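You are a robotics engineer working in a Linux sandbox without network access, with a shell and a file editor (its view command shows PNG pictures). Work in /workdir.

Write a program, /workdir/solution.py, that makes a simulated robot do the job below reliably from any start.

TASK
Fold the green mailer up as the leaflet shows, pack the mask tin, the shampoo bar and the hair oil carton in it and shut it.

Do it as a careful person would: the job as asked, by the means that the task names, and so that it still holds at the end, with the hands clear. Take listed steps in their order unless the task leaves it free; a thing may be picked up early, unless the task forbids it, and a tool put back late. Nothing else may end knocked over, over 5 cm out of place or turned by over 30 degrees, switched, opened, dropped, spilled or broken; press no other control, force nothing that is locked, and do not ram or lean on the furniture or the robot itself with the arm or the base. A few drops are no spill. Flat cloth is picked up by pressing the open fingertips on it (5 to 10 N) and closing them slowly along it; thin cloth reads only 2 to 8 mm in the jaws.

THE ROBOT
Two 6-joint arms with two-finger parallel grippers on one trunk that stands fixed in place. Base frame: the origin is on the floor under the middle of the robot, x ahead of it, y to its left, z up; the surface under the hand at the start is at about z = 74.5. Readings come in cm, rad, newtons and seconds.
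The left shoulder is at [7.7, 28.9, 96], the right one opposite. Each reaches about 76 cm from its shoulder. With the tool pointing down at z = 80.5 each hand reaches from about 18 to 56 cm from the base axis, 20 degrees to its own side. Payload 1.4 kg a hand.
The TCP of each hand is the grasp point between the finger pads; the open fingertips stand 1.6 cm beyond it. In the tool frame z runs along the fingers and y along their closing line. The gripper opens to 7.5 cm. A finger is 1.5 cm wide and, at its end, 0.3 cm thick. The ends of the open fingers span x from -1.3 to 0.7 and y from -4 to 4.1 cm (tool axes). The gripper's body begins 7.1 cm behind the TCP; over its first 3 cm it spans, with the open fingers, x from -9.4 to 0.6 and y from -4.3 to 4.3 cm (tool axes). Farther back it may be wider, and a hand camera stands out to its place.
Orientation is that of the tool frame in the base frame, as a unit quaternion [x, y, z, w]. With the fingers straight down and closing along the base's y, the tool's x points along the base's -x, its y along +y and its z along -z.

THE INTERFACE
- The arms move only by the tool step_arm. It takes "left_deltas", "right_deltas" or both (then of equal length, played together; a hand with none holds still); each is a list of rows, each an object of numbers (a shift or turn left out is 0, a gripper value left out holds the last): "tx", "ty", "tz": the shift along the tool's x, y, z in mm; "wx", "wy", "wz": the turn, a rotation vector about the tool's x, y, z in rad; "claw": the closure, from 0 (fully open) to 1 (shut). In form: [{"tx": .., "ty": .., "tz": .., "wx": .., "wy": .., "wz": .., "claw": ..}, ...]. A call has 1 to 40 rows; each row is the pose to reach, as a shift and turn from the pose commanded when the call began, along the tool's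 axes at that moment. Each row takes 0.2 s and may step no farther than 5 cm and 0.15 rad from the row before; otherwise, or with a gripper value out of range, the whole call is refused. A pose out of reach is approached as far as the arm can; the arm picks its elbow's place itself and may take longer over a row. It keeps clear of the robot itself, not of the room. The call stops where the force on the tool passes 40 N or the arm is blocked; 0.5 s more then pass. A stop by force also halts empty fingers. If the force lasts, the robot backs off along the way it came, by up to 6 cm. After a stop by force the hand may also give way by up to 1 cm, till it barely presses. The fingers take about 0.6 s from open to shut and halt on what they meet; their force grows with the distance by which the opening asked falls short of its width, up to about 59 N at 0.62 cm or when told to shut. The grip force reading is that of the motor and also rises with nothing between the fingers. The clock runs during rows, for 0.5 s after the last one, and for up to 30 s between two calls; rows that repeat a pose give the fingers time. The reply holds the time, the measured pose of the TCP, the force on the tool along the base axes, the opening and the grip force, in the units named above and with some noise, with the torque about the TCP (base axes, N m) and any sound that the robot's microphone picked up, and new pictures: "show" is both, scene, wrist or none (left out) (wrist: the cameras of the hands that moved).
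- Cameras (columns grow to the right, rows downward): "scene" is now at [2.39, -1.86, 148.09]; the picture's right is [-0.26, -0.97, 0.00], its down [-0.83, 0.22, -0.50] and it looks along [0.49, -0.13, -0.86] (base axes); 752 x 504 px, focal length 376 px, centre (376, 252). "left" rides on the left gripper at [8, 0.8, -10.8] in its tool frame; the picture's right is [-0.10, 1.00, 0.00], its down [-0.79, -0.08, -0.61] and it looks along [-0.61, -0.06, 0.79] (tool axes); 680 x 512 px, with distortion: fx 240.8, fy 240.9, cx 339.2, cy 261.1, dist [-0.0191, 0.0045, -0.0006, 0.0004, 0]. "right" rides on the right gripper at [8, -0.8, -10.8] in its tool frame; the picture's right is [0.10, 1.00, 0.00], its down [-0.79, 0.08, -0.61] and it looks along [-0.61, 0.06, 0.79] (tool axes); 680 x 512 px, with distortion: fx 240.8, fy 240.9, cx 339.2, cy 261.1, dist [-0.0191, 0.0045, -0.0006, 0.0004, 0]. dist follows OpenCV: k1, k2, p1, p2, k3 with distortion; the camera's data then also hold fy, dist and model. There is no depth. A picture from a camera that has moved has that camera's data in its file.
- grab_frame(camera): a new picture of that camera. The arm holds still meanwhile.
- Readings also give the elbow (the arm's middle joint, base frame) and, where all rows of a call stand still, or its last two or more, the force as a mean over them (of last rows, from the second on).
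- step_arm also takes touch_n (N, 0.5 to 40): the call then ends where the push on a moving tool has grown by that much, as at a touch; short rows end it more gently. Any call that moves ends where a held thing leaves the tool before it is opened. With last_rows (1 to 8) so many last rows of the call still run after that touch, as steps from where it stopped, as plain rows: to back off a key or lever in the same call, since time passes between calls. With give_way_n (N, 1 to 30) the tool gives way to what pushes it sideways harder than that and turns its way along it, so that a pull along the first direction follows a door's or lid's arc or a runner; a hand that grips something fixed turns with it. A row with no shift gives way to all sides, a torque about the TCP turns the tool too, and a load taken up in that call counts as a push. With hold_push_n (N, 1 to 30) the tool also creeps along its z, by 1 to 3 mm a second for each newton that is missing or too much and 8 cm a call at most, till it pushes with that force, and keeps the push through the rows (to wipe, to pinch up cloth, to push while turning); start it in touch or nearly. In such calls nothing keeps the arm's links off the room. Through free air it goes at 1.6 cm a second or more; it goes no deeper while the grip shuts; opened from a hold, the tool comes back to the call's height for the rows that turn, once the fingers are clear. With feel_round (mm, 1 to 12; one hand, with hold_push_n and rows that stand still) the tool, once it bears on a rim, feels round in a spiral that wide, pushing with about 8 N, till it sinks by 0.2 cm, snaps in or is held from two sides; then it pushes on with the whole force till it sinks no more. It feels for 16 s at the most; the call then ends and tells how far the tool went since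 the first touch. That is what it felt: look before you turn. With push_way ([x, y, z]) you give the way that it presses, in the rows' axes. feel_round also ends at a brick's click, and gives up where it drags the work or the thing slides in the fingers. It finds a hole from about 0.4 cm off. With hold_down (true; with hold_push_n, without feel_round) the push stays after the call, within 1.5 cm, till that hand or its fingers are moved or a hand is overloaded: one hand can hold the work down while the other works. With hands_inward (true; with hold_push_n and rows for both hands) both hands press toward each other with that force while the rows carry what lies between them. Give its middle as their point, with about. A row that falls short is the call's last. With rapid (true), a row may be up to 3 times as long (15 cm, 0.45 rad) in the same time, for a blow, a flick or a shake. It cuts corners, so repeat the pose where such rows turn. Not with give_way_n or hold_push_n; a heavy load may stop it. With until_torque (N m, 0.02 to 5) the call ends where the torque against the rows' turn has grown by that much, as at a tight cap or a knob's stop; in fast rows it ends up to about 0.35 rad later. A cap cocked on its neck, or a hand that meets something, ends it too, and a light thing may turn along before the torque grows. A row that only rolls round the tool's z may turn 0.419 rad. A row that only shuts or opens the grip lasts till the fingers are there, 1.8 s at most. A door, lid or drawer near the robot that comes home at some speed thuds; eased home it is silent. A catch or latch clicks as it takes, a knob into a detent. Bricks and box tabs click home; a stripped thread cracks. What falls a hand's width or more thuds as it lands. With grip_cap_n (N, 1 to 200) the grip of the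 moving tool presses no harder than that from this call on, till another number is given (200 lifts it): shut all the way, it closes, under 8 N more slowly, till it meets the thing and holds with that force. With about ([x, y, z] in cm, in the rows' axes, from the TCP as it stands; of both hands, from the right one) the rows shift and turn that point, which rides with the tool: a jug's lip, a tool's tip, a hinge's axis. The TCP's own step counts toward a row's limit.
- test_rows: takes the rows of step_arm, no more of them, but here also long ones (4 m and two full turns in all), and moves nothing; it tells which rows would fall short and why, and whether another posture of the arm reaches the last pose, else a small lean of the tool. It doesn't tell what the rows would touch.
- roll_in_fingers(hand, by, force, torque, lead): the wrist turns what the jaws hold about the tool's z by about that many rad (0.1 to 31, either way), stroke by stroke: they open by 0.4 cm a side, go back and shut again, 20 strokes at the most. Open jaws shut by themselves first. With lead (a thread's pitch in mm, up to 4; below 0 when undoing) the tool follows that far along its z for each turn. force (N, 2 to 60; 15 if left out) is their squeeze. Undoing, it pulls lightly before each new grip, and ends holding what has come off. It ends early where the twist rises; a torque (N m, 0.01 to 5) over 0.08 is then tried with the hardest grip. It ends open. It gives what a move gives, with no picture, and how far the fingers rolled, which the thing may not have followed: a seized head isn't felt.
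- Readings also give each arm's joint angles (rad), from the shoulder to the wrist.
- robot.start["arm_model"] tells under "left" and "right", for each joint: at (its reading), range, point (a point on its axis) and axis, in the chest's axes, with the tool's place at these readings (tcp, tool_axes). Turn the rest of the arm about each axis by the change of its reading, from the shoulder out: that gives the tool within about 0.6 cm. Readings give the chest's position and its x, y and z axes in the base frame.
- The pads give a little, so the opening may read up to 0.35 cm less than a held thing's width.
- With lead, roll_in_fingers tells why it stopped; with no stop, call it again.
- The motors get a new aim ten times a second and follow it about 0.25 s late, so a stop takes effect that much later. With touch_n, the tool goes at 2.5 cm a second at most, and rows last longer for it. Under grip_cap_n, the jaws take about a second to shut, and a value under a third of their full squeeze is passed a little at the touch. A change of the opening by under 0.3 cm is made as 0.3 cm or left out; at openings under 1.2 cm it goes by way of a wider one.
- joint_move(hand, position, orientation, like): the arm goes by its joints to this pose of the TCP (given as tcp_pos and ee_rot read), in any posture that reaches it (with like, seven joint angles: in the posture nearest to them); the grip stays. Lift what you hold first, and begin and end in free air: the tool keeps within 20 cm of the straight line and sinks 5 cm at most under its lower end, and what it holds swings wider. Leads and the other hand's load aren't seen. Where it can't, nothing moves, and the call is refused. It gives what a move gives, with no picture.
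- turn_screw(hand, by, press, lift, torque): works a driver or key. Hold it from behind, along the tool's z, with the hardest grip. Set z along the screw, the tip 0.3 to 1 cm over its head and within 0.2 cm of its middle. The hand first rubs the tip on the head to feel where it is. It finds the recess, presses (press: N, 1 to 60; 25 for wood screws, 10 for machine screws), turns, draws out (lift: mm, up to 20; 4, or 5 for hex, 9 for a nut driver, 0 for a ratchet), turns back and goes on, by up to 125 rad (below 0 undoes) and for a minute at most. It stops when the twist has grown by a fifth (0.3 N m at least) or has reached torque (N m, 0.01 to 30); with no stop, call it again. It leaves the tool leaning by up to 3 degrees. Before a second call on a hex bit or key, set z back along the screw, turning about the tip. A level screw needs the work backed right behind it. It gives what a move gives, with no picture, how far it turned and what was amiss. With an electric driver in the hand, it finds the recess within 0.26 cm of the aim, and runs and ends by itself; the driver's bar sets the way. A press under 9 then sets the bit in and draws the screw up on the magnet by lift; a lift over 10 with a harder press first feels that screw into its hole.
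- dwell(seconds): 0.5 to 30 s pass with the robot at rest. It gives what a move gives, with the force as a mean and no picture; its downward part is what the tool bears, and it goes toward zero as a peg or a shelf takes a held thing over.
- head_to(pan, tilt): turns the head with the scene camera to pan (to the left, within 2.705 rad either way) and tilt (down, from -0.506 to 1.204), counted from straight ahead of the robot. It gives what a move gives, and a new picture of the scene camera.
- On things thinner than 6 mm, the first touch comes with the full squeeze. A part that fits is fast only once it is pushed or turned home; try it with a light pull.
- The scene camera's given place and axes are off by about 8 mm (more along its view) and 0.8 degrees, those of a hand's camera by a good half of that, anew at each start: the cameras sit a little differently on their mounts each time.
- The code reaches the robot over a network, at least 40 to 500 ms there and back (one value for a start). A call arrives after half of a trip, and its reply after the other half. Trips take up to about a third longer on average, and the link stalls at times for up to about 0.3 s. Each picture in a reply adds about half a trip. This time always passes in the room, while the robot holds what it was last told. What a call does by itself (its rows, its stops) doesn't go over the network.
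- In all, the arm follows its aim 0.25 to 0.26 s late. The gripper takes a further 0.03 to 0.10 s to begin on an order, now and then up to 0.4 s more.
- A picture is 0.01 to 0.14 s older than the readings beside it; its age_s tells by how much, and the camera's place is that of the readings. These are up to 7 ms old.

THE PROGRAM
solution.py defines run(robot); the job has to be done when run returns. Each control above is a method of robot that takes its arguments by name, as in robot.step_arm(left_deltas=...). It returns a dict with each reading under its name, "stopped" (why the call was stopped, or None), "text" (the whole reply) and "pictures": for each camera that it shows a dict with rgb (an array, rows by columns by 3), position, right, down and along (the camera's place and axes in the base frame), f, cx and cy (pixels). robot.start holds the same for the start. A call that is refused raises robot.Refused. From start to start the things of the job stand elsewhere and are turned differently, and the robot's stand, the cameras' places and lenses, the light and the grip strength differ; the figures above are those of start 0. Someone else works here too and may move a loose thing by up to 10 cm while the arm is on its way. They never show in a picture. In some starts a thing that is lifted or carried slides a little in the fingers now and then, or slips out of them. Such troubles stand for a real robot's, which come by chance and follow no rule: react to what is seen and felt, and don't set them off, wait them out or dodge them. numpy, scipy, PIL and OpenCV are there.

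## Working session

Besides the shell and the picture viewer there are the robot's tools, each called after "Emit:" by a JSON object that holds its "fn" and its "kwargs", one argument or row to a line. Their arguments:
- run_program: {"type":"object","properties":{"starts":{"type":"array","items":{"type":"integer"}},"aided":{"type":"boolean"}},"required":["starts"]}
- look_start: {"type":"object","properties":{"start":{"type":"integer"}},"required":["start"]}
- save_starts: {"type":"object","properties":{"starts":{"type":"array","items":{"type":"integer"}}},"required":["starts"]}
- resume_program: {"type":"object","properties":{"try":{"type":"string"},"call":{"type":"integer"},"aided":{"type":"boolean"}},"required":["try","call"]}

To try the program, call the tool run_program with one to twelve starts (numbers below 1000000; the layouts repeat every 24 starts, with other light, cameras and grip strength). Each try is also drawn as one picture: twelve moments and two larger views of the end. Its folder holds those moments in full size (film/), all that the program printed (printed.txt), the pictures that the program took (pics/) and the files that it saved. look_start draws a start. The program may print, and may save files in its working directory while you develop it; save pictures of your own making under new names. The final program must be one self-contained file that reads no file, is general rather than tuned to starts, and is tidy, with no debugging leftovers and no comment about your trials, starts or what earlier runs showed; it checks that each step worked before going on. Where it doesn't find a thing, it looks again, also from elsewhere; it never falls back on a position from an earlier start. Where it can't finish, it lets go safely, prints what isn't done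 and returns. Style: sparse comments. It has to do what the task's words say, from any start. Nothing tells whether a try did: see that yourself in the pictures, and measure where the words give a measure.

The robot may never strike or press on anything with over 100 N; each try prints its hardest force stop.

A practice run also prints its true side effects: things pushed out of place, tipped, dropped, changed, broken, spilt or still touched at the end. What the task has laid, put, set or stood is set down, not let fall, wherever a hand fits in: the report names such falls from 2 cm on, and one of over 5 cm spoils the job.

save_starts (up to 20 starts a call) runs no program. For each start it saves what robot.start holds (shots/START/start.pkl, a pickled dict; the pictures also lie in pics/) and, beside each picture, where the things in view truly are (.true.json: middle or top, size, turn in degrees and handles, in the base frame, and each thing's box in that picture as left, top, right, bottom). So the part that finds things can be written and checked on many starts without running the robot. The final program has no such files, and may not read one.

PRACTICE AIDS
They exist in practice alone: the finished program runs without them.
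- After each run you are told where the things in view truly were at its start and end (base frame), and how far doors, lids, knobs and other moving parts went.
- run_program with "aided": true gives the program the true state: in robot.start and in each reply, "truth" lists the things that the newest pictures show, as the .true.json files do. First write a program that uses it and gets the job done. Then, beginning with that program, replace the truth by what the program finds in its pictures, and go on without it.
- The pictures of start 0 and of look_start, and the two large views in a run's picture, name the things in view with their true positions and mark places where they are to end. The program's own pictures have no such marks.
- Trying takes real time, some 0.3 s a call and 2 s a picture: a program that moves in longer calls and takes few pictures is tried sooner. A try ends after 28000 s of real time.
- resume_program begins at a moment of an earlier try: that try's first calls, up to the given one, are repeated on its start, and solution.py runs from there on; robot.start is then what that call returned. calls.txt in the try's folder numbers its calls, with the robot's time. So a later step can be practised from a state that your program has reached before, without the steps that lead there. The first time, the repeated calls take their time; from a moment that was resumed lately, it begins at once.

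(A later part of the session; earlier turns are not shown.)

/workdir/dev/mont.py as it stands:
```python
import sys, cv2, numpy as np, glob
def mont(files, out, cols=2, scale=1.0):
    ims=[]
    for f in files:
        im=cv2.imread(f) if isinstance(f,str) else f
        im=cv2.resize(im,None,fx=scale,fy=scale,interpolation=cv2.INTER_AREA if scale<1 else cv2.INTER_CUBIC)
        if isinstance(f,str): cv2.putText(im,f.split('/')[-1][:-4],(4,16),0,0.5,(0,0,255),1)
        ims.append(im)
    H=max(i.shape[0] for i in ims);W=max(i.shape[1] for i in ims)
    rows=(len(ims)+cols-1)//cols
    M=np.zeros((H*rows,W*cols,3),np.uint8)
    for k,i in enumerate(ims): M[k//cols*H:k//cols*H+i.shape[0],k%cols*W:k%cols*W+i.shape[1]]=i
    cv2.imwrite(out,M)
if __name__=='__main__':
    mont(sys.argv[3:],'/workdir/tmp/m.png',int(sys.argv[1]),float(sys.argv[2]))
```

```bash
cd /workdir && ls && ls runs dev && cat mk.sh lg
```

```text
dev
lg
mk.sh
pics
runs
shots
solution.py
start0
tmp
dev:
a_base.py
b_view.py
c_arms.py
d_calib.py
e1.py
lib.py
mont.py
x_dev.py

runs:
003_start1
004_start1
005_start1
006_start2
007_start13
008_start13
009_start13
010_start13
011_start13
012_start13
013_start13
#!/bin/sh
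cd /workdir; cat dev/[a-w]_*.py dev/x_dev.py dev/$1.py > solution.py
#!/bin/sh
cat $(ls -d /workdir/runs/*/ | tail -1)log.txt
```

```bash
cd /workdir && cat dev/a_base.py dev/c_arms.py
```

```text
import numpy as np
import cv2
from scipy.ndimage import gaussian_filter1d, map_coordinates
from scipy.optimize import least_squares
from scipy.spatial.transform import Rotation as Rot

# Lengths are in cm and angles in degrees, except for joint angles (rad).
HANDS = ('left', 'right')
SIDE = {'left': 1, 'right': -1}
OTHER = {'left': 'right', 'right': 'left'}
EX, EY, EZ = np.eye(3)
DOWN = np.diag([-1.0, 1.0, -1.0])
TABLE = 74.5


class Trouble(Exception):
    pass


def unit(v):
    return np.asarray(v, float) / np.linalg.norm(v)


def rot(axis, deg):
    return cv2.Rodrigues(unit(axis) * np.radians(deg))[0]


def rotvec(R):
    return Rot.from_matrix(R).as_rotvec()


def pose(p, R=None):
    T = np.eye(4)
    T[:3, 3] = p
    if R is not None:
        T[:3, :3] = R
    return T


def small(x):
    return pose(x[:3], cv2.Rodrigues(np.radians(np.asarray(x[3:6], float)))[0])


def inv(T):
    return pose(-T[:3, :3].T @ T[:3, 3], T[:3, :3].T)


def apply(T, pts):
    return np.asarray(pts, float) @ T[:3, :3].T + T[:3, 3]


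def gap(A, B):
    return np.linalg.norm(A[:3, 3] - B[:3, 3]), np.degrees(np.linalg.norm(rotvec(A[:3, :3].T @ B[:3, :3])))


def blend(A, B, s):
    w = rotvec(A[:3, :3].T @ B[:3, :3])
    return pose(A[:3, 3] + s * (B[:3, 3] - A[:3, 3]), A[:3, :3] @ cv2.Rodrigues(s * w)[0])


def shifted(T, d):
    return pose(T[:3, 3] + d, T[:3, :3])


def heading(T):
    return np.degrees(np.arctan2(T[1, 0], T[0, 0]))


def wrap(deg):
    return (deg + 180) % 360 - 180


# ---------------------------------------------------------------- kinematics

LIMITS = np.array([[-2.58, 3.01], [-1.53, 2.05], [0.035, 3.05], [-1.535, 1.535], [0.035, 3.1], [-2.059, 2.059]])
UPPER, FORE, FORE_BEND = 26.4, np.hypot(24.5, 6.0), np.arctan2(6.0, 24.5)


def joints(hand, T):
    """Joint angles for a tool pose, and the room to the nearest limit (rad; below 0 it is out of reach)."""
    s = SIDE[hand]
    w = apply(T, [-4.4, 0, -16.63]) - [6, 30 * s, 96]
    a = np.arctan2(w[1], w[0])
    R = rot(EZ, -np.degrees(a)) @ T[:3, :3]
    z = R[:, 2]
    yaw, pitch = np.arcsin(np.clip(z[1], -1, 1)), np.arctan2(-z[2], z[0])
    r, h = np.hypot(w[0], w[1]) - 2 - 7.4 * np.cos(pitch), w[2] + 7.4 * np.sin(pitch)
    d = np.hypot(r, h)
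    bend = np.arccos(np.clip((d * d - UPPER ** 2 - FORE ** 2) / (2 * UPPER * FORE), -1, 1))
    q2 = np.arctan2(r, h) - np.arctan2(FORE * np.sin(bend), UPPER + FORE * np.cos(bend))
    q3 = bend + FORE_BEND
    y = (rot(EY, np.degrees(pitch)) @ rot(EZ, np.degrees(yaw))).T @ R[:, 1]
    q = np.array([-s * a, q2, q3, pitch - q2 - q3 + np.pi / 2, np.pi / 2 + s * yaw, -s * np.arctan2(y[2], y[1])])
    return q, min((q - LIMITS[:, 0]).min(), (LIMITS[:, 1] - q).min(), (UPPER + FORE - 0.5 - d) / 10)


def chain(hand, q):
    """The tool's pose for joint angles, with a point on each joint and its axis."""
    s = SIDE[hand]
    spots = np.array([[6, 0, 96], [8, 0, 96], [8, 0, 122.4], [32.5, 0, 128.4], [39.9, 0, 128.4], [39.9, 0, 128.4]]) + [0, 30 * s, 0]
    T, points, axes = np.eye(4), [], []
    for p, a, angle in zip(spots, (-s * EZ, EY, EY, EY, s * EZ, -s * EX), q - np.array([0, 0, 1, 0, 1, 0]) * np.pi / 2):
        points.append(apply(T, p))
        axes.append(T[:3, :3] @ a)
        R = cv2.Rodrigues(a * angle)[0]
        T = T @ pose(p - R @ p, R)
    return T @ pose([56.53, 30 * s, 124], rot(EY, 90)), np.array(points), np.array(axes)


def weight_torques(hand, q):
    T, p, axes = chain(hand, q)
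    centres = np.array([p[0], (p[1] + p[2]) / 2, (p[2] + p[3]) / 2, (p[3] + p[4]) / 2, p[4], apply(T, [-3.5, 0, -10])])
    kg = np.array([0, 1.4, 1.0, 0.45, 0.4, 0.7])
    return np.array([np.cross(kg[i:] @ (centres[i:] - p[i]), -0.0981 * EZ) @ axes[i] for i in range(6)])


def capsules(hand, T, width):
    _, p, axes = chain(hand, joints(hand, T)[0])
    up, w, camera = axes[4] * SIDE[hand], width / 2, [8, 0.8 * SIDE[hand], -10.8]
    in_tool = [([-4.4, 0, -10], [-4.4, 0, -17], 3.3), (camera, camera, 2.2), (camera, [-2, 0, -12.3], 0.8),
               ([-8, -3, -8], [-8, 3, -8], 1.6), ([-0.8, -3, -8], [-0.8, 3, -8], 1.6)]
    for s in (1, -1):
        in_tool += [([-8, 3 * s, -8], [-0.8, 3 * s, -8], 1.6), ([-8, s * (w + 1.4), -5.8], [-0.8, s * (w + 1.4), -5], 1.5),
                    ([0, s * w, 1.2], [-0.5, s * (w + 1.2), -4], 0.7), ([-0.3, s * w, 1], [-5, s * (w + 1.2), -4], 0.7)]
    parts = [(*apply(T, [a, b]), r) for a, b, r in in_tool]
    parts += [(p[4], p[4] + 7 * up, 3.8), (p[3] - 1.5 * axes[3], p[3] + 1.5 * axes[3], 4), (p[2], p[3], 4)]
    return [np.array(column) for column in zip(*parts)]


def arm_gap(one, two):
    """The least distance between two sets of capsules."""
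    a, u, b, v = one[0][:, None], (one[1] - one[0])[:, None], two[0][None], (two[1] - two[0])[None]
    uu, vv, uv = (u * u).sum(-1) + 1e-9, (v * v).sum(-1) + 1e-9, (u * v).sum(-1)
    ur, vr = (u * (a - b)).sum(-1), (v * (a - b)).sum(-1)
    s = np.clip((uv * vr - ur * vv) / (uu * vv - uv * uv + 1e-9), 0, 1)
    t = np.clip((uv * s + vr) / vv, 0, 1)
    s = np.clip((uv * t - ur) / uu, 0, 1)
    return (np.linalg.norm(a - b + u * s[..., None] - v * t[..., None], axis=-1) - one[2][:, None] - two[2][None]).min()


def read_pose(reply, hand):
    return pose(reply[hand + '_tcp_pos'], Rot.from_quat(reply[hand + '_ee_rot']).as_matrix())


class Calibration:
    """Joint offsets, sag under the arm's weight and the camera's seat: what lies between readings and truth."""
    PRIOR = np.r_[np.zeros(6), 0, 0.05, 0.05, 0.6, 0.6, 0.2, np.zeros(6)]
    SPREAD = np.r_[1, 1, 1, 3, 3, 3, 0.01, 0.06, 0.06, 0.2, 0.2, 0.1, 0.3, 0.3, 0.3, 0.3, 0.3, 0.3]

    def __init__(self, hand):
        self.hand, self.x = hand, self.PRIOR.copy()

    def slip(self, torques):
        return np.radians(self.x[:6] + self.x[6:12] * torques)

    def true(self, read):
        q = joints(self.hand, read)[0]
        return chain(self.hand, q + self.slip(weight_torques(self.hand, q)))[0]

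    def order(self, true):
        q = joints(self.hand, true)[0]
        return chain(self.hand, q - self.slip(weight_torques(self.hand, q)))[0]

    def seat(self):
        return small(self.x[12:])


# ---------------------------------------------------------------- moving

class Arms:
    """Both arms, moved and read in true base coordinates."""

    def __init__(self, robot):
        self.robot, self.last = robot, robot.start
        self.cal = {h: Calibration(h) for h in HANDS}
        self.sent = {h: read_pose(robot.start, h) for h in HANDS}
        self.scene_seat = np.eye(4)

    def at(self, hand):
        return self.cal[hand].true(read_pose(self.last, hand))

    def aim(self, hand):
        return self.cal[hand].true(self.sent[hand])

    def room(self, hand, T):
        q, room = joints(hand, T)
        return room if room < 0 else joints(hand, self.cal[hand].order(T))[1]

    def look(self, camera):
        view = View(self.robot.grab_frame(camera=camera)['pictures'][camera])
        if camera == 'scene':
            view.T = view.given @ self.scene_seat
        else:
            view.read = read_pose(self.last, camera)
            view.T = self.at(camera) @ inv(view.read) @ view.given @ self.cal[camera].seat()
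        return view

    def line(self, hand, goals, step=2.5, turn=7.0, start=None):
        path, A = [], self.aim(hand) if start is None else start
        for B in goals:
            d, a = gap(A, B)
            n = max(1, int(np.ceil(max(d / step, a / turn))))
            path += [blend(A, B, (k + 1) / n) for k in range(n)]
            A = B
        return path

    def play(self, paths, claws=None, **options):
        orders = {h: [self.cal[h].order(T) for T in path] for h, path in paths.items()}
        for h in paths:
            if min(min(joints(h, T)[1], joints(h, O)[1]) for T, O in zip(paths[h], orders[h])) < -0.01:
                raise Trouble(f'a move is out of the {h} arm\'s reach')
        n = max(map(len, paths.values()))
        for first in range(0, n, 40):
            args, ends = {}, {}
            for h, order in orders.items():
                rows = []
                for k in range(first, min(n, first + 40)):
                    ends[h] = order[min(k, len(order) - 1)]
                    D = inv(self.sent[h]) @ ends[h]
                    rows.append(dict(zip(('tx', 'ty', 'tz', 'wx', 'wy', 'wz'), np.r_[D[:3, 3] * 10, rotvec(D[:3, :3])].tolist())))
                    if claws and claws.get(h) is not None:
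                        rows[-1]['claw'] = float(claws[h] if np.isscalar(claws[h]) else claws[h][min(k, len(order) - 1)])
                args[h + '_deltas'] = rows
            self.last = self.robot.step_arm(**args, **options)
            if self.last['stopped'] or 'out of reach' in self.last['text']:
                log('STOP', self.last['stopped'], [l for l in self.last['text'].split('\n') if 'reach' in l])
                self.sent.update({h: read_pose(self.last, h) for h in paths})
                return False
            self.sent.update(ends)
        return True

    def go(self, hand, *goals, step=2.5, claw=None, **options):
        return self.play({hand: self.line(hand, goals, step)}, {hand: claw}, **options)


TIP = 1.65


def tool(tip, z, x, finger=0.0):
    """The tool pose with fingers along z and camera toward x that puts a fingertip (at y = finger) on a point."""
    z = unit(z)
    x = unit(x - z * np.dot(x, z))
    R = np.column_stack([x, np.cross(z, x), z])
    return pose(tip - R @ [0, finger, TIP], R)
```

```bash
cd /workdir && cat dev/b_view.py dev/d_calib.py dev/x_dev.py dev/e1.py dev/lib.py
```

```text
# ---------------------------------------------------------------- pictures

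class View:
    """A picture with its camera: T takes camera axes (right, down, along) into the base frame."""

    def __init__(self, pic):
        self.rgb = np.asarray(pic['rgb'])
        U, _, V = np.linalg.svd(np.column_stack([pic['right'], pic['down'], pic['along']]))
        self.T = self.given = pose(pic['position'], U @ V)
        self.f = np.array([pic['f'], pic.get('fy', pic['f'])])
        self.c = np.array([pic['cx'], pic['cy']])
        self.dist = np.array(pic.get('dist', np.zeros(5)), float)
        im = self.rgb.astype(np.float32)
        self.green = im[..., 1] - im[..., 0]
        self.tint = self.green / (im.sum(2) + 30)

    def pixels(self, P):
        z = np.maximum(P[..., 2], 1e-3)
        x, y = np.clip(P[..., 0] / z, -2.2, 2.2), np.clip(P[..., 1] / z, -2.2, 2.2)
        k1, k2, p1, p2, k3 = self.dist
        r2 = x * x + y * y
        g = 1 + r2 * (k1 + r2 * (k2 + r2 * k3))
        return np.stack([x * g + 2 * p1 * x * y + p2 * (r2 + 2 * x * x),
                         y * g + p1 * (r2 + 2 * y * y) + 2 * p2 * x * y], -1) * self.f + self.c

    def project(self, pts):
        return self.pixels(apply(inv(self.T), pts))

    def rays(self, uv):
        K = np.array([[self.f[0], 0, self.c[0]], [0, self.f[1], self.c[1]], [0, 0, 1]])
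        xy = cv2.undistortPoints(np.asarray(uv, float).reshape(-1, 1, 2), K, self.dist).reshape(-1, 2)
        return np.c_[xy, np.ones(len(xy))] @ self.T[:3, :3].T

    def on_level(self, uv, z):
        d = self.rays(uv)
        return self.T[:3, 3] + d * ((z - self.T[2, 3]) / d[:, 2:])

    def sample(self, image, pts):
        uv = self.project(pts).astype(np.float32)
        return cv2.remap(image, uv[..., 0], uv[..., 1], cv2.INTER_LINEAR)


# ---------------------------------------------------------------- the flat blank
# Mailer frame: origin in the middle of the base panel's board, x to its right end, y to the lid, z up.

HALF_BOARD = 0.15
RIGHT_HALF = [
    [(1.2, -11.95), (9.3, -11.95)], [(9.8, -11.68), (12.14, -11.68), (14.77, -10.2), (14.77, -6.5)],
    [(14.9, -5.82), (16.0, -5.82)], [(16.9, -5.39), (23, -5.1), (23, -4.2)], [(23, -1.8), (23, 1.8)],
    [(23, 4.2), (23, 5.1), (16.9, 5.39)], [(16, 5.82), (14.9, 5.82)],
    [(14.77, 6.5), (14.77, 10.2), (12.14, 11.68), (10.3, 11.68)],
    [(10, 12.55), (11, 13.11), (12, 13.99), (13, 15.18), (14.14, 16.91), (14.14, 20.46), (9, 22.28)],
    [(8.28, 23.3), (8.28, 26.47), (8.11, 27.33), (7.62, 28.06), (6.89, 28.55), (6.03, 28.72), (0, 28.72)]]
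SILHOUETTE = np.vstack([np.vstack(RIGHT_HALF), np.vstack(RIGHT_HALF)[::-1] * [-1, 1]])


def blank_outline():
    pts, ways = [], []
    for run in RIGHT_HALF:
        for a, b in zip(np.array(run), np.array(run[1:])):
            n = int(np.ceil(np.linalg.norm(b - a) / 0.3))
            pts += list(a + (np.arange(n)[:, None] + 0.5) / n * (b - a))
            ways += [unit([(b - a)[1], (a - b)[0]])] * n
    pts, ways = np.c_[pts, np.full(len(pts), HALF_BOARD)], np.c_[ways, np.zeros(len(ways))]
    return np.r_[pts, pts * [-1, 1, 1]], np.r_[ways, ways * [-1, 1, 1]]


def outline_hits(view, C, reach):
    """Where green turns to wood across the outline, for the mailer at C in camera axes."""
    P, N = blank_outline()
    uv = view.pixels(apply(C, P))
    t = view.pixels(apply(C, P + 0.05 * np.cross(EZ, N))) - uv
    n = t[:, ::-1] * [1, -1] / (np.linalg.norm(t, axis=1, keepdims=True) + 1e-9)
    n *= np.sign(((view.pixels(apply(C, P + 0.05 * N)) - uv) * n).sum(1, keepdims=True))
    s = np.arange(-reach - 4, reach + 4.01, 0.5)
    Q = (uv[:, None] + s[None, :, None] * n[:, None]).T[::-1]
    green, tint = (map_coordinates(im, Q, order=1, cval=np.nan).T for im in (view.green, view.tint))
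    drop = -gaussian_filter1d(np.nan_to_num(green), 1.5, axis=1, order=1)
    score = np.zeros_like(drop)
    score[:, 8:-8] = (tint[:, :-16] > 0.06) & (tint[:, 16:] < -0.025)
    score *= drop * (1 - 0.5 * np.abs(s) / (reach + 4))
    i, k = np.arange(len(P)), np.clip(score.argmax(1), 1, len(s) - 2)
    a, b, c = drop[i, k - 1], drop[i, k], drop[i, k + 1]
    off = s[k] + 0.5 * np.clip(0.5 * (a - c) / (a - 2 * b + c - 1e-9), -1, 1)
    good = (score[i, k] > 1.2) & (apply(C, P)[:, 2] > 2)
    return P[good], (uv + off[:, None] * n)[good], n[good]


def fit_blank(view, M, reaches=(40, 25, 15, 8, 5, 3, 3)):
    """The flat blank's pose in camera axes, refined from M, and that fit's information matrix; or None."""
    C = inv(view.T) @ M
    for reach in reaches:
        P, hits, n = outline_hits(view, C, reach)
        if len(P) < 80:
            return None
        for _ in range(3):
            def misses(x):
                return ((view.pixels(apply(small(x) @ C, P)) - hits) * n).sum(1)
            r = misses(np.zeros(6))
            J = np.array([(misses(1e-4 * e) - r) / 1e-4 for e in np.eye(6)]).T
            w = 1 / (1 + (r / max(0.6, reach / 4)) ** 2)
            H = J.T @ (J * w[:, None])
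            C = small(-np.linalg.solve(H + np.diag([1, 1, 1, 0.12, 0.12, 0.12]) * (reach / 3) ** 2, J.T @ (w * r))) @ C
    return (C, H) if np.mean(np.abs(r) < 0.7) > 0.8 else None


def search_blank(view):
    """The flat blank's rough pose, from its silhouette at any heading; or None."""
    cell = 0.5
    ys, xs = np.meshgrid(np.arange(-75, 75, cell), np.arange(-15, 110, cell))
    tint = view.sample(view.tint, np.stack([xs, ys, np.full_like(xs, TABLE)], -1))
    votes = (tint > 0.06).astype(np.float32) - (tint < -0.04)
    half, best = 62, (0, None)
    for yaw in range(0, 360, 3):
        shape = np.zeros((2 * half + 1, 2 * half + 1), np.uint8)
        corners = SILHOUETTE @ rot(EZ, yaw)[:2, :2].T / cell + half
        cv2.fillPoly(shape, [np.round(corners[:, ::-1] * 16).astype(np.int32)], 1, shift=4)
        _, score, _, (j, i) = cv2.minMaxLoc(cv2.matchTemplate(votes, shape.astype(np.float32), cv2.TM_CCORR))
        if score / shape.sum() > best[0]:
            spot = [xs[i + half, j + half], ys[i + half, j + half], TABLE + HALF_BOARD]
            best = score / shape.sum(), pose(spot, rot(EZ, yaw))
    return best[1] if best[0] > 0.6 else None


# ---------------------------------------------------------------- calibration on the flat blank

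def lying(x, y, yaw, z=0.0):
    return pose([x, y, TABLE + HALF_BOARD + z], rot(EZ, yaw))


def solve_calibration(arms, sightings, M):
    data = []
    for hand, view, (C, H) in sightings:
        q = joints(hand, view.read)[0]
        spread = np.linalg.inv(H) * 0.6 ** 2 + np.diag([0.08] * 3 + [0.15] * 3) ** 2
        data.append((hand, q, weight_torques(hand, q), inv(view.read) @ view.given, C, np.linalg.inv(np.linalg.cholesky(spread))))

    def misses(x):
        arms.cal['left'].x, arms.cal['right'].x = x[:18], x[18:36]
        out = [(x[:36] - np.tile(Calibration.PRIOR, 2)) / np.tile(Calibration.SPREAD, 2), x[39:] / 0.1]
        for hand, q, torques, mount, C, weigh in data:
            cal = arms.cal[hand]
            E = C @ inv(lying(*x[36:])) @ chain(hand, q + cal.slip(torques))[0] @ mount @ cal.seat()
            out.append(weigh @ np.r_[E[:3, 3], np.degrees(cv2.Rodrigues(E[:3, :3])[0].ravel())])
        return np.concatenate(out)

    start = np.r_[arms.cal['left'].x, arms.cal['right'].x, M[:2, 3], heading(M), 0]
    x = least_squares(misses, start, loss='soft_l1', f_scale=2.5, x_scale='jac').x
    worst = np.abs(misses(x)[37:]).reshape(-1, 6).max(1)
    return lying(*x[36:]), worst

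import pickle
np.set_printoptions(precision=2, suppress=True, linewidth=200)
LOG = open('log.txt', 'w')
def log(*a):
    print(*a, file=LOG, flush=True)

def report(A, hand, tag='', M=None):
    D, C = A.at(hand), A.aim(hand)
    if M is not None: D, C = inv(M) @ D, inv(M) @ C
    log(tag, hand, 't', A.last['t'], 'aim', C[:3, 3], 'err', D[:3, 3] - C[:3, 3], 'rot', np.degrees(rotvec(D[:3, :3] @ C[:3, :3].T)).round(1),
        'F', A.last[hand + '_wrist_force'], 'w', A.last[hand + '_width'], A.last['stopped'] or '', [l for l in A.last['text'].split('\n') if 'sound' in l or 'hear' in l] or '')

def truth(A, tag='', cam='scene'):
    r = A.robot.grab_frame(camera=cam)
    T = r.get('truth') or []
    m = [t for t in T if t['name'] == 'green mailer']
    log('   ', tag, *[(*t['centre'], t['yaw'], t['tilt']) for t in m], {t['name'][13:]: round(t['now']) for t in T if 'now' in t and abs(t['now']) > 0.5})
    return T

def quick_calibrate(A, n=9):
    A.last = A.robot.head_to(pan=0, tilt=1.05)
    A.play({h: A.line(h, [pose([30, 34 * SIDE[h], 95], DOWN)]) for h in HANDS}, {h: 1 for h in HANDS})
    sv = A.look('scene')
    M = search_blank(sv); Cs = fit_blank(sv, M, (8, 5, 3, 3))[0]
    rng = np.random.default_rng(0); S = []
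    for h in HANDS:
        s = SIDE[h]; k = 0
        while k < n:
            T = pose([rng.uniform(34, 52), M[1, 3] + s * rng.uniform(-6, 16), rng.uniform(82, 90)], rot(EZ, -s * rng.uniform(-40, 110)) @ rot(EY, rng.uniform(-45, 15)) @ rot(EX, rng.uniform(-30, 30)) @ DOWN)
            if min(A.room(h, P) for P in A.line(h, [T])) < 0.1: continue
            A.go(h, T); v = A.look(h); f = fit_blank(v, M)
            if f: S.append((h, v, f)); k += 1
            else: log('no fit')
        A.go(h, pose([36, 20 * s, 92], DOWN), pose([30, 34 * s, 95], DOWN))
    M, worst = solve_calibration(A, S, M)
    A.scene_seat = inv(sv.given) @ M @ inv(Cs)
    log('calib', M[:3, 3], heading(M), worst, '\n', A.cal['left'].x, '\n', A.cal['right'].x)
    return M

def save(A, name, **more):
    pickle.dump(dict(cal={h: A.cal[h].x for h in HANDS}, sent=A.sent, seat=A.scene_seat, t=A.last['t'], **more), open(name + '.pkl', 'wb'))
    log('saved', name, 't', A.last['t'])

def load(A, path):
    d = pickle.load(open('/workdir/runs/' + path + '.pkl', 'rb'))
    for h in HANDS: A.cal[h].x = d['cal'][h]
    A.sent, A.scene_seat = d['sent'], d['seat']
    return d

def lean(az, tilt):
    return rot(EZ, az) @ np.array([np.sin(np.radians(tilt)), 0, -np.cos(np.radians(tilt))])

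TRACE = []
_play = Arms.play
def _traced(self, *a, **k):
    r = _play(self, *a, **k)
    TRACE.append((dict(self.sent), {k: v for k, v in self.last.items() if k not in ('pictures', 'truth', 'text')}))
    pickle.dump(TRACE, open('trace.pkl', 'wb'))
    return r
Arms.play = _traced

def run(robot):
    A = Arms(robot)
    M = load(A, '007_start13/cal')['M']
    H = lambda M, z: M @ tool(np.array([0, 0, z]), -EZ, -EY)
    A.go('right', H(M, 12), H(M, 1), claw=0)
    A.go('right', H(M, -1.5), step=0.5); report(A, 'right', 'hold', M)
    for G in (lying(42, -2, -90), lying(42, -2, -60), lying(42, -2, -100), lying(43, -2, -90)):
        A.go('right', H(G, -1.5), step=0.7); report(A, 'right', 'drag', G); truth(A, 'dragged')
    A.go('right', H(G, 1), step=0.5); A.go('right', H(G, 10), pose([32, -30, 95], DOWN))
    v = A.look('scene'); M = v.T @ fit_blank(v, G, (15, 8, 5, 3, 3))[0]; log(M[:3, 3], heading(M)); M = lying(*M[:2, 3], heading(M)); truth(A, 'released')
    save(A, 'moved', M=M)
    H = lambda z: M @ tool(np.array([-1, 3.5, z]), lean(200, 40), -EZ)
    A.go('right', H(12), H(1), claw=0.5)
    A.go('right', H(-3), step=0.5); report(A, 'right', 'hold', M)
    def P(r, th, tilt, fin, dz=0):
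        p = np.array([-3, -5.65 - r * np.cos(np.radians(th)), r * np.sin(np.radians(th)) + dz])
        z = unit(lean(90, tilt) + 0.1 * EX)
        T = tool(p, z, -EX, fin)
        if T[2, 1] > 0: T = tool(p, z, -EX, -fin)
        return M @ T
    A.go('left', P(7.5, 0, 20, 1.5, 10), P(7.5, 0, 20, 1.5, 1), claw=0.6)
    A.go('left', P(7.5, 0, 20, 1.5, -.5), step=0.3)
    for r in (6.5, 6, 5.5, 5):
        A.go('left', P(r, 0, 20, 1.5, -.5), step=0.3); report(A, 'left', f'push {r}', M)
    for th in (8, 15, 30, 45, 60):
        T = shifted(P(6.3, th, 20, 1.5, 0.4), M[:3, :3] @ (1.3 * np.array([0, np.cos(np.radians(th)), -np.sin(np.radians(th))])))
        A.go('left', T, step=0.25); truth(A, f'up {th}', 'left'); report(A, 'left', '', M)
    A.go('left', P(9, 60, 20, 1.5)); T = truth(A, 'off', 'left')
    if [t for t in T if t['name'].endswith('front wall')][0]['now'] < 8: return
    A.go('left', P(9, 30, 35, 0, 2), P(8, 0, 35, 0, 0.5), claw=1)
    A.go('left', P(5.5, 0, 35, 0, 0.5), step=.5); truth(A, 'under', 'left')
    for top in (75, 90, 110, 130, 150):
        A.go('left', *[P(5.3, th, 35, 0) for th in np.arange(20, top + 1, 5)], step=1); truth(A, f'at {top}', 'left')
        A.go('left', *[P(5.3, th, 35, 0) for th in np.arange(top, 19, -10)], step=1); truth(A, 'off', 'left')
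        A.last = robot.dwell(seconds=10); truth(A, '10 s', 'left')
    A.last = robot.dwell(seconds=30); truth(A, '30 s', 'left')
    A.last = robot.dwell(seconds=30); truth(A, '30 s', 'left')
import glob, pickle, sys
for f in sorted(glob.glob('/workdir/dev/[a-w]_*.py')): exec(compile(open(f).read(), f, 'exec'))
sys.path.insert(0, '/workdir/dev')
from mont import mont
np.set_printoptions(precision=2, suppress=True, linewidth=200)
def unview(d):
    v = View.__new__(View); v.__dict__.update(d); return v
```

```bash
cd /workdir && ls start0 start0/pics runs/013_start13 && tail -30 runs/013_start13/calls.txt && cat runs/013_start13/log.txt && cat shots/13/pics/*scene*.true.json | head -80
```

```text
runs/013_start13:
calls.txt
film
film.png
log.txt
moved.pkl
pics
printed.txt
solution.py
trace.pkl

start0:
pics

start0/pics:
000_left.json
000_left.png
000_right.json
000_right.png
000_scene.json
000_scene.png
46 84.1 s step_arm
47 84.4 s grab_frame
48 86.5 s step_arm
49 86.7 s grab_frame
50 88.0 s step_arm
51 88.2 s grab_frame
52 90.4 s step_arm
53 94.6 s step_arm
54 94.8 s grab_frame
55 95.3 s grab_frame
56 100.5 s step_arm
57 102.9 s step_arm
58 107.3 s step_arm
59 109.0 s step_arm
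60 110.6 s step_arm
61 111.7 s step_arm
62 112.9 s step_arm
63 114.0 s step_arm
64 116.2 s step_arm
65 116.4 s grab_frame
66 117.9 s step_arm
67 118.1 s grab_frame
68 120.2 s step_arm
69 120.5 s grab_frame
70 122.6 s step_arm
71 122.8 s grab_frame
72 124.9 s step_arm
73 125.1 s grab_frame
74 126.4 s step_arm
75 126.6 s grab_frame
hold right t 79.0 aim [ 0.01 -0.02  0.15] err [-0.1   0.13  1.63] rot [0.2 0.  0.2] F [-1.9, -1.6, 8.5] w 7.48  
drag right t 82.0 aim [ 0.01 -0.02  0.15] err [ 0.88 -0.81  1.76] rot [-2.4 -1.1  0.4] F [-5.6, -4.7, 5.9] w 7.48  
    dragged (40.8, -3.6, 74.6, -93.0, 0) {}
drag right t 84.1 aim [ 0.   -0.02  0.15] err [0.52 0.79 1.76] rot [ 1.6  0.1 -0.6] F [6.9, 3.7, 4.2] w 7.48  
    dragged (40.9, -3.5, 74.6, -93.0, 0) {}
drag right t 86.5 aim [ 0.02 -0.01  0.15] err [ 0.43 -0.94  1.78] rot [-2.3 -1.   1.6] F [0.0, -0.7, 5.7] w 7.48  
    dragged (40.9, -3.4, 74.6, -93.0, 0) {}
drag right t 88.0 aim [ 0.01 -0.02  0.15] err [-0.02 -1.04  1.72] rot [-2.3 -0.1  0.7] F [1.4, 0.7, 4.7] w 7.48  
    dragged (41.1, -3.2, 74.6, -93.0, 0) {}
[40.18 -3.79 74.69] -94.48584126187147
    released (41.1, -3.1, 74.6, -93.0, 0) {}
saved moved t 94.6
hold right t 102.9 aim [ 0.01  3.85 -1.74] err [-0.22  0.13  3.42] rot [-0.8  2.  -0.7] F [-2.9, -4.2, 12.2] w 3.77  
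push 6.5 left t 110.6 aim [ -3.17 -11.3    1.55] err [ 0.08 -1.    0.84] rot [-1.   0.4 -0.4] F [-5.5, 2.3, 7.9] w 3.02  
push 6 left t 111.7 aim [ -3.17 -10.8    1.55] err [ 0.1  -1.43  0.8 ] rot [-1.9  0.5 -0.4] F [-5.6, 1.1, 8.4] w 3.02  
push 5.5 left t 112.9 aim [ -3.17 -10.3    1.55] err [ 0.06 -1.85  0.79] rot [-2.9  0.5 -0.6] F [-7.4, 0.9, 7.3] w 3.02  
push 5 left t 114.0 aim [-3.17 -9.8   1.55] err [ 0.04 -2.29  0.76] rot [-4.   0.4 -0.8] F [-8.4, 1.8, 10.1] w 3.04  
    up 8 (41.3, -2.9, 74.6, -93.0, 0) {}
 left t 116.2 aim [-3.17 -9.76  3.15] err [-0.05 -0.38 -0.26] rot [-0.9 -0.2 -0.1] F [0.4, -1.4, -0.2] w 2.99  
    up 15 (41.3, -2.9, 74.6, -93.0, 0) {}
 left t 117.9 aim [-3.17 -9.63  3.75] err [ 0.07 -0.39 -0.58] rot [-1.1 -0.1 -0.1] F [-0.4, 0.5, -0.8] w 2.99  
    up 30 (41.3, -2.9, 74.6, -93.0, 0) {}
 left t 120.2 aim [-3.17 -9.13  4.95] err [ 0.05 -0.41 -0.51] rot [-0.8 -0.  -0.1] F [-1.9, 0.7, 0.5] w 2.99  
    up 45 (41.3, -2.9, 74.6, -93.0, 0) {}
 left t 122.6 aim [-3.17 -8.34  5.99] err [-0.02 -0.28 -0.42] rot [-0.6  0.1  0. ] F [0.1, -0.8, -1.0] w 2.99  
    up 60 (41.3, -2.9, 74.6, -93.0, 0) {}
 left t 124.9 aim [-3.17 -7.3   6.78] err [-0.13 -0.26 -0.35] rot [-0.3  0.4  0.2] F [-0.3, -1.0, -1.5] w 2.99  
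    off (41.3, -2.9, 74.6, -93.0, 0) {}
{"time_s": 0.0, "things": [{"name": "green mailer", "centre": [38.9, -7.1, 74.6], "size": [19.6, 11.3, 0.3], "yaw": -90.0, "tilt": 0, "foot_top_z": [74.5, 74.8], "box": [316, 208, 411, 269]}, {"name": "mask tin", "centre": [38.2, -43.1, 75.7], "size": [5.5, 5.5, 2.4], "yaw": 57.0, "tilt": 0, "foot_top_z": [74.5, 76.9], "box": [501, 193, 528, 218]}, {"name": "green mailer inside", "top": [39.3, -7.1, 74.8], "size": [15.2, 8.6], "yaw": -90.0}, {"name": "shampoo bar", "centre": [55.9, 18.4, 75.5], "size": [4.0, 5.6, 2.0], "yaw": -15.0, "tilt": 0, "foot_top_z": [74.5, 76.5], "box": [227, 186, 256, 205]}, {"name": "hair oil carton", "centre": [60.5, 10.7, 75.6], "size": [2.4, 7.2, 2.2], "yaw": 95.0, "tilt": 0, "foot_top_z": [74.5, 76.7], "box": [264, 159, 281, 189]}, {"name": "green mailer right front ear", "centre": [30.2, -19.0, 74.6], "handles": [[30.5, -21.0, 74.6]], "moves": "turns", "axis": [-1.0, 0.01, 0.0], "pivot": [30.0, -16.5, 74.6], "now": -0.0, "shut_open": [90.0, 0.0], "box": [410, 248, 438, 276]}, {"name": "green mailer right outer wall", "centre": [38.8, -20.1, 74.6], "moves": "turns", "axis": [-1.0, 0.01, 0.0], "pivot": [38.8, -16.9, 74.6], "now": -0.0, "shut_open": [90.0, 0.0], "box": [398, 202, 439, 251]}, {"name": "green mailer front wall", "centre": [30.1, -7.0, 74.6], "moves": "turns", "axis": [0.01, 1.0, 0.0], "pivot": [33.3, -7.0, 74.6], "now": 0.0, "shut_open": [90.0, 0.0], "box": [325, 251, 417, 296]}, {"name": "green mailer right wall top", "centre": [38.8, -23.6, 74.6], "moves": "turns", "axis": [-1.0, 0.01, 0.0], "pivot": [38.8, -23.2, 74.6], "now": 0.0, "shut_open": [90.0, 0.0], "box": [425, 203, 440, 244]}, {"name": "green mailer right inner wall", "centre": [38.7, -27.0, 74.6], "handles": [[38.7, -29.3, 74.6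]], "moves": "turns", "axis": [-1.0, 0.01, 0.0], "pivot": [38.8, -23.9, 74.6], "now": 0.0, "shut_open": [90.0, 0.0], "box": [427, 199, 466, 244]}, {"name": "green mailer right back ear", "centre": [47.5, -19.2, 74.6], "handles": [[47.1, -21.1, 74.6]], "moves": "turns", "axis": [-1.0, 0.01, 0.0], "pivot": [47.7, -16.7, 74.6], "now": 0.0, "shut_open": [90.0, 0.0], "box": [391, 186, 406, 207]}, {"name": "green mailer back wall", "centre": [47.7, -7.2, 74.6], "moves": "turns", "axis": [-0.01, -1.0, 0.0], "pivot": [44.6, -7.1, 74.6], "now": -0.0, "shut_open": [90.0, 0.0], "box": [313, 186, 397, 224]}, {"name": "green mailer left front ear", "centre": [30.4, 5.0, 74.6], "handles": [[30.8, 6.9, 74.6]], "moves": "turns", "axis": [1.0, -0.01, 0.0], "pivot": [30.1, 2.5, 74.6], "now": -0.0, "shut_open": [90.0, 0.0], "box": [302, 270, 330, 297]}, {"name": "green mailer left outer wall", "centre": [39.0, 5.9, 74.6], "moves": "turns", "axis": [1.0, -0.01, 0.0], "pivot": [39.0, 2.7, 74.6], "now": -0.0, "shut_open": [90.0, 0.0], "box": [288, 224, 324, 276]}, {"name": "green mailer right lid wing", "centre": [56.3, -18.3, 74.6], "handles": [[57.4, -20.5, 74.6]], "moves": "turns", "axis": [-1.0, 0.01, 0.0], "pivot": [56.1, -15.9, 74.6], "now": 0.0, "shut_open": [90.0, 0.0], "box": [378, 154, 397, 186]}, {"name": "green mailer left wall top", "centre": [39.1, 9.4, 74.6], "moves": "turns", "axis": [1.0, -0.01, 0.0], "pivot": [39.1, 9.0, 74.6], "now": 0.0, "shut_open": [90.0, 0.0], "box": [286, 231, 294, 275]}]}
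```

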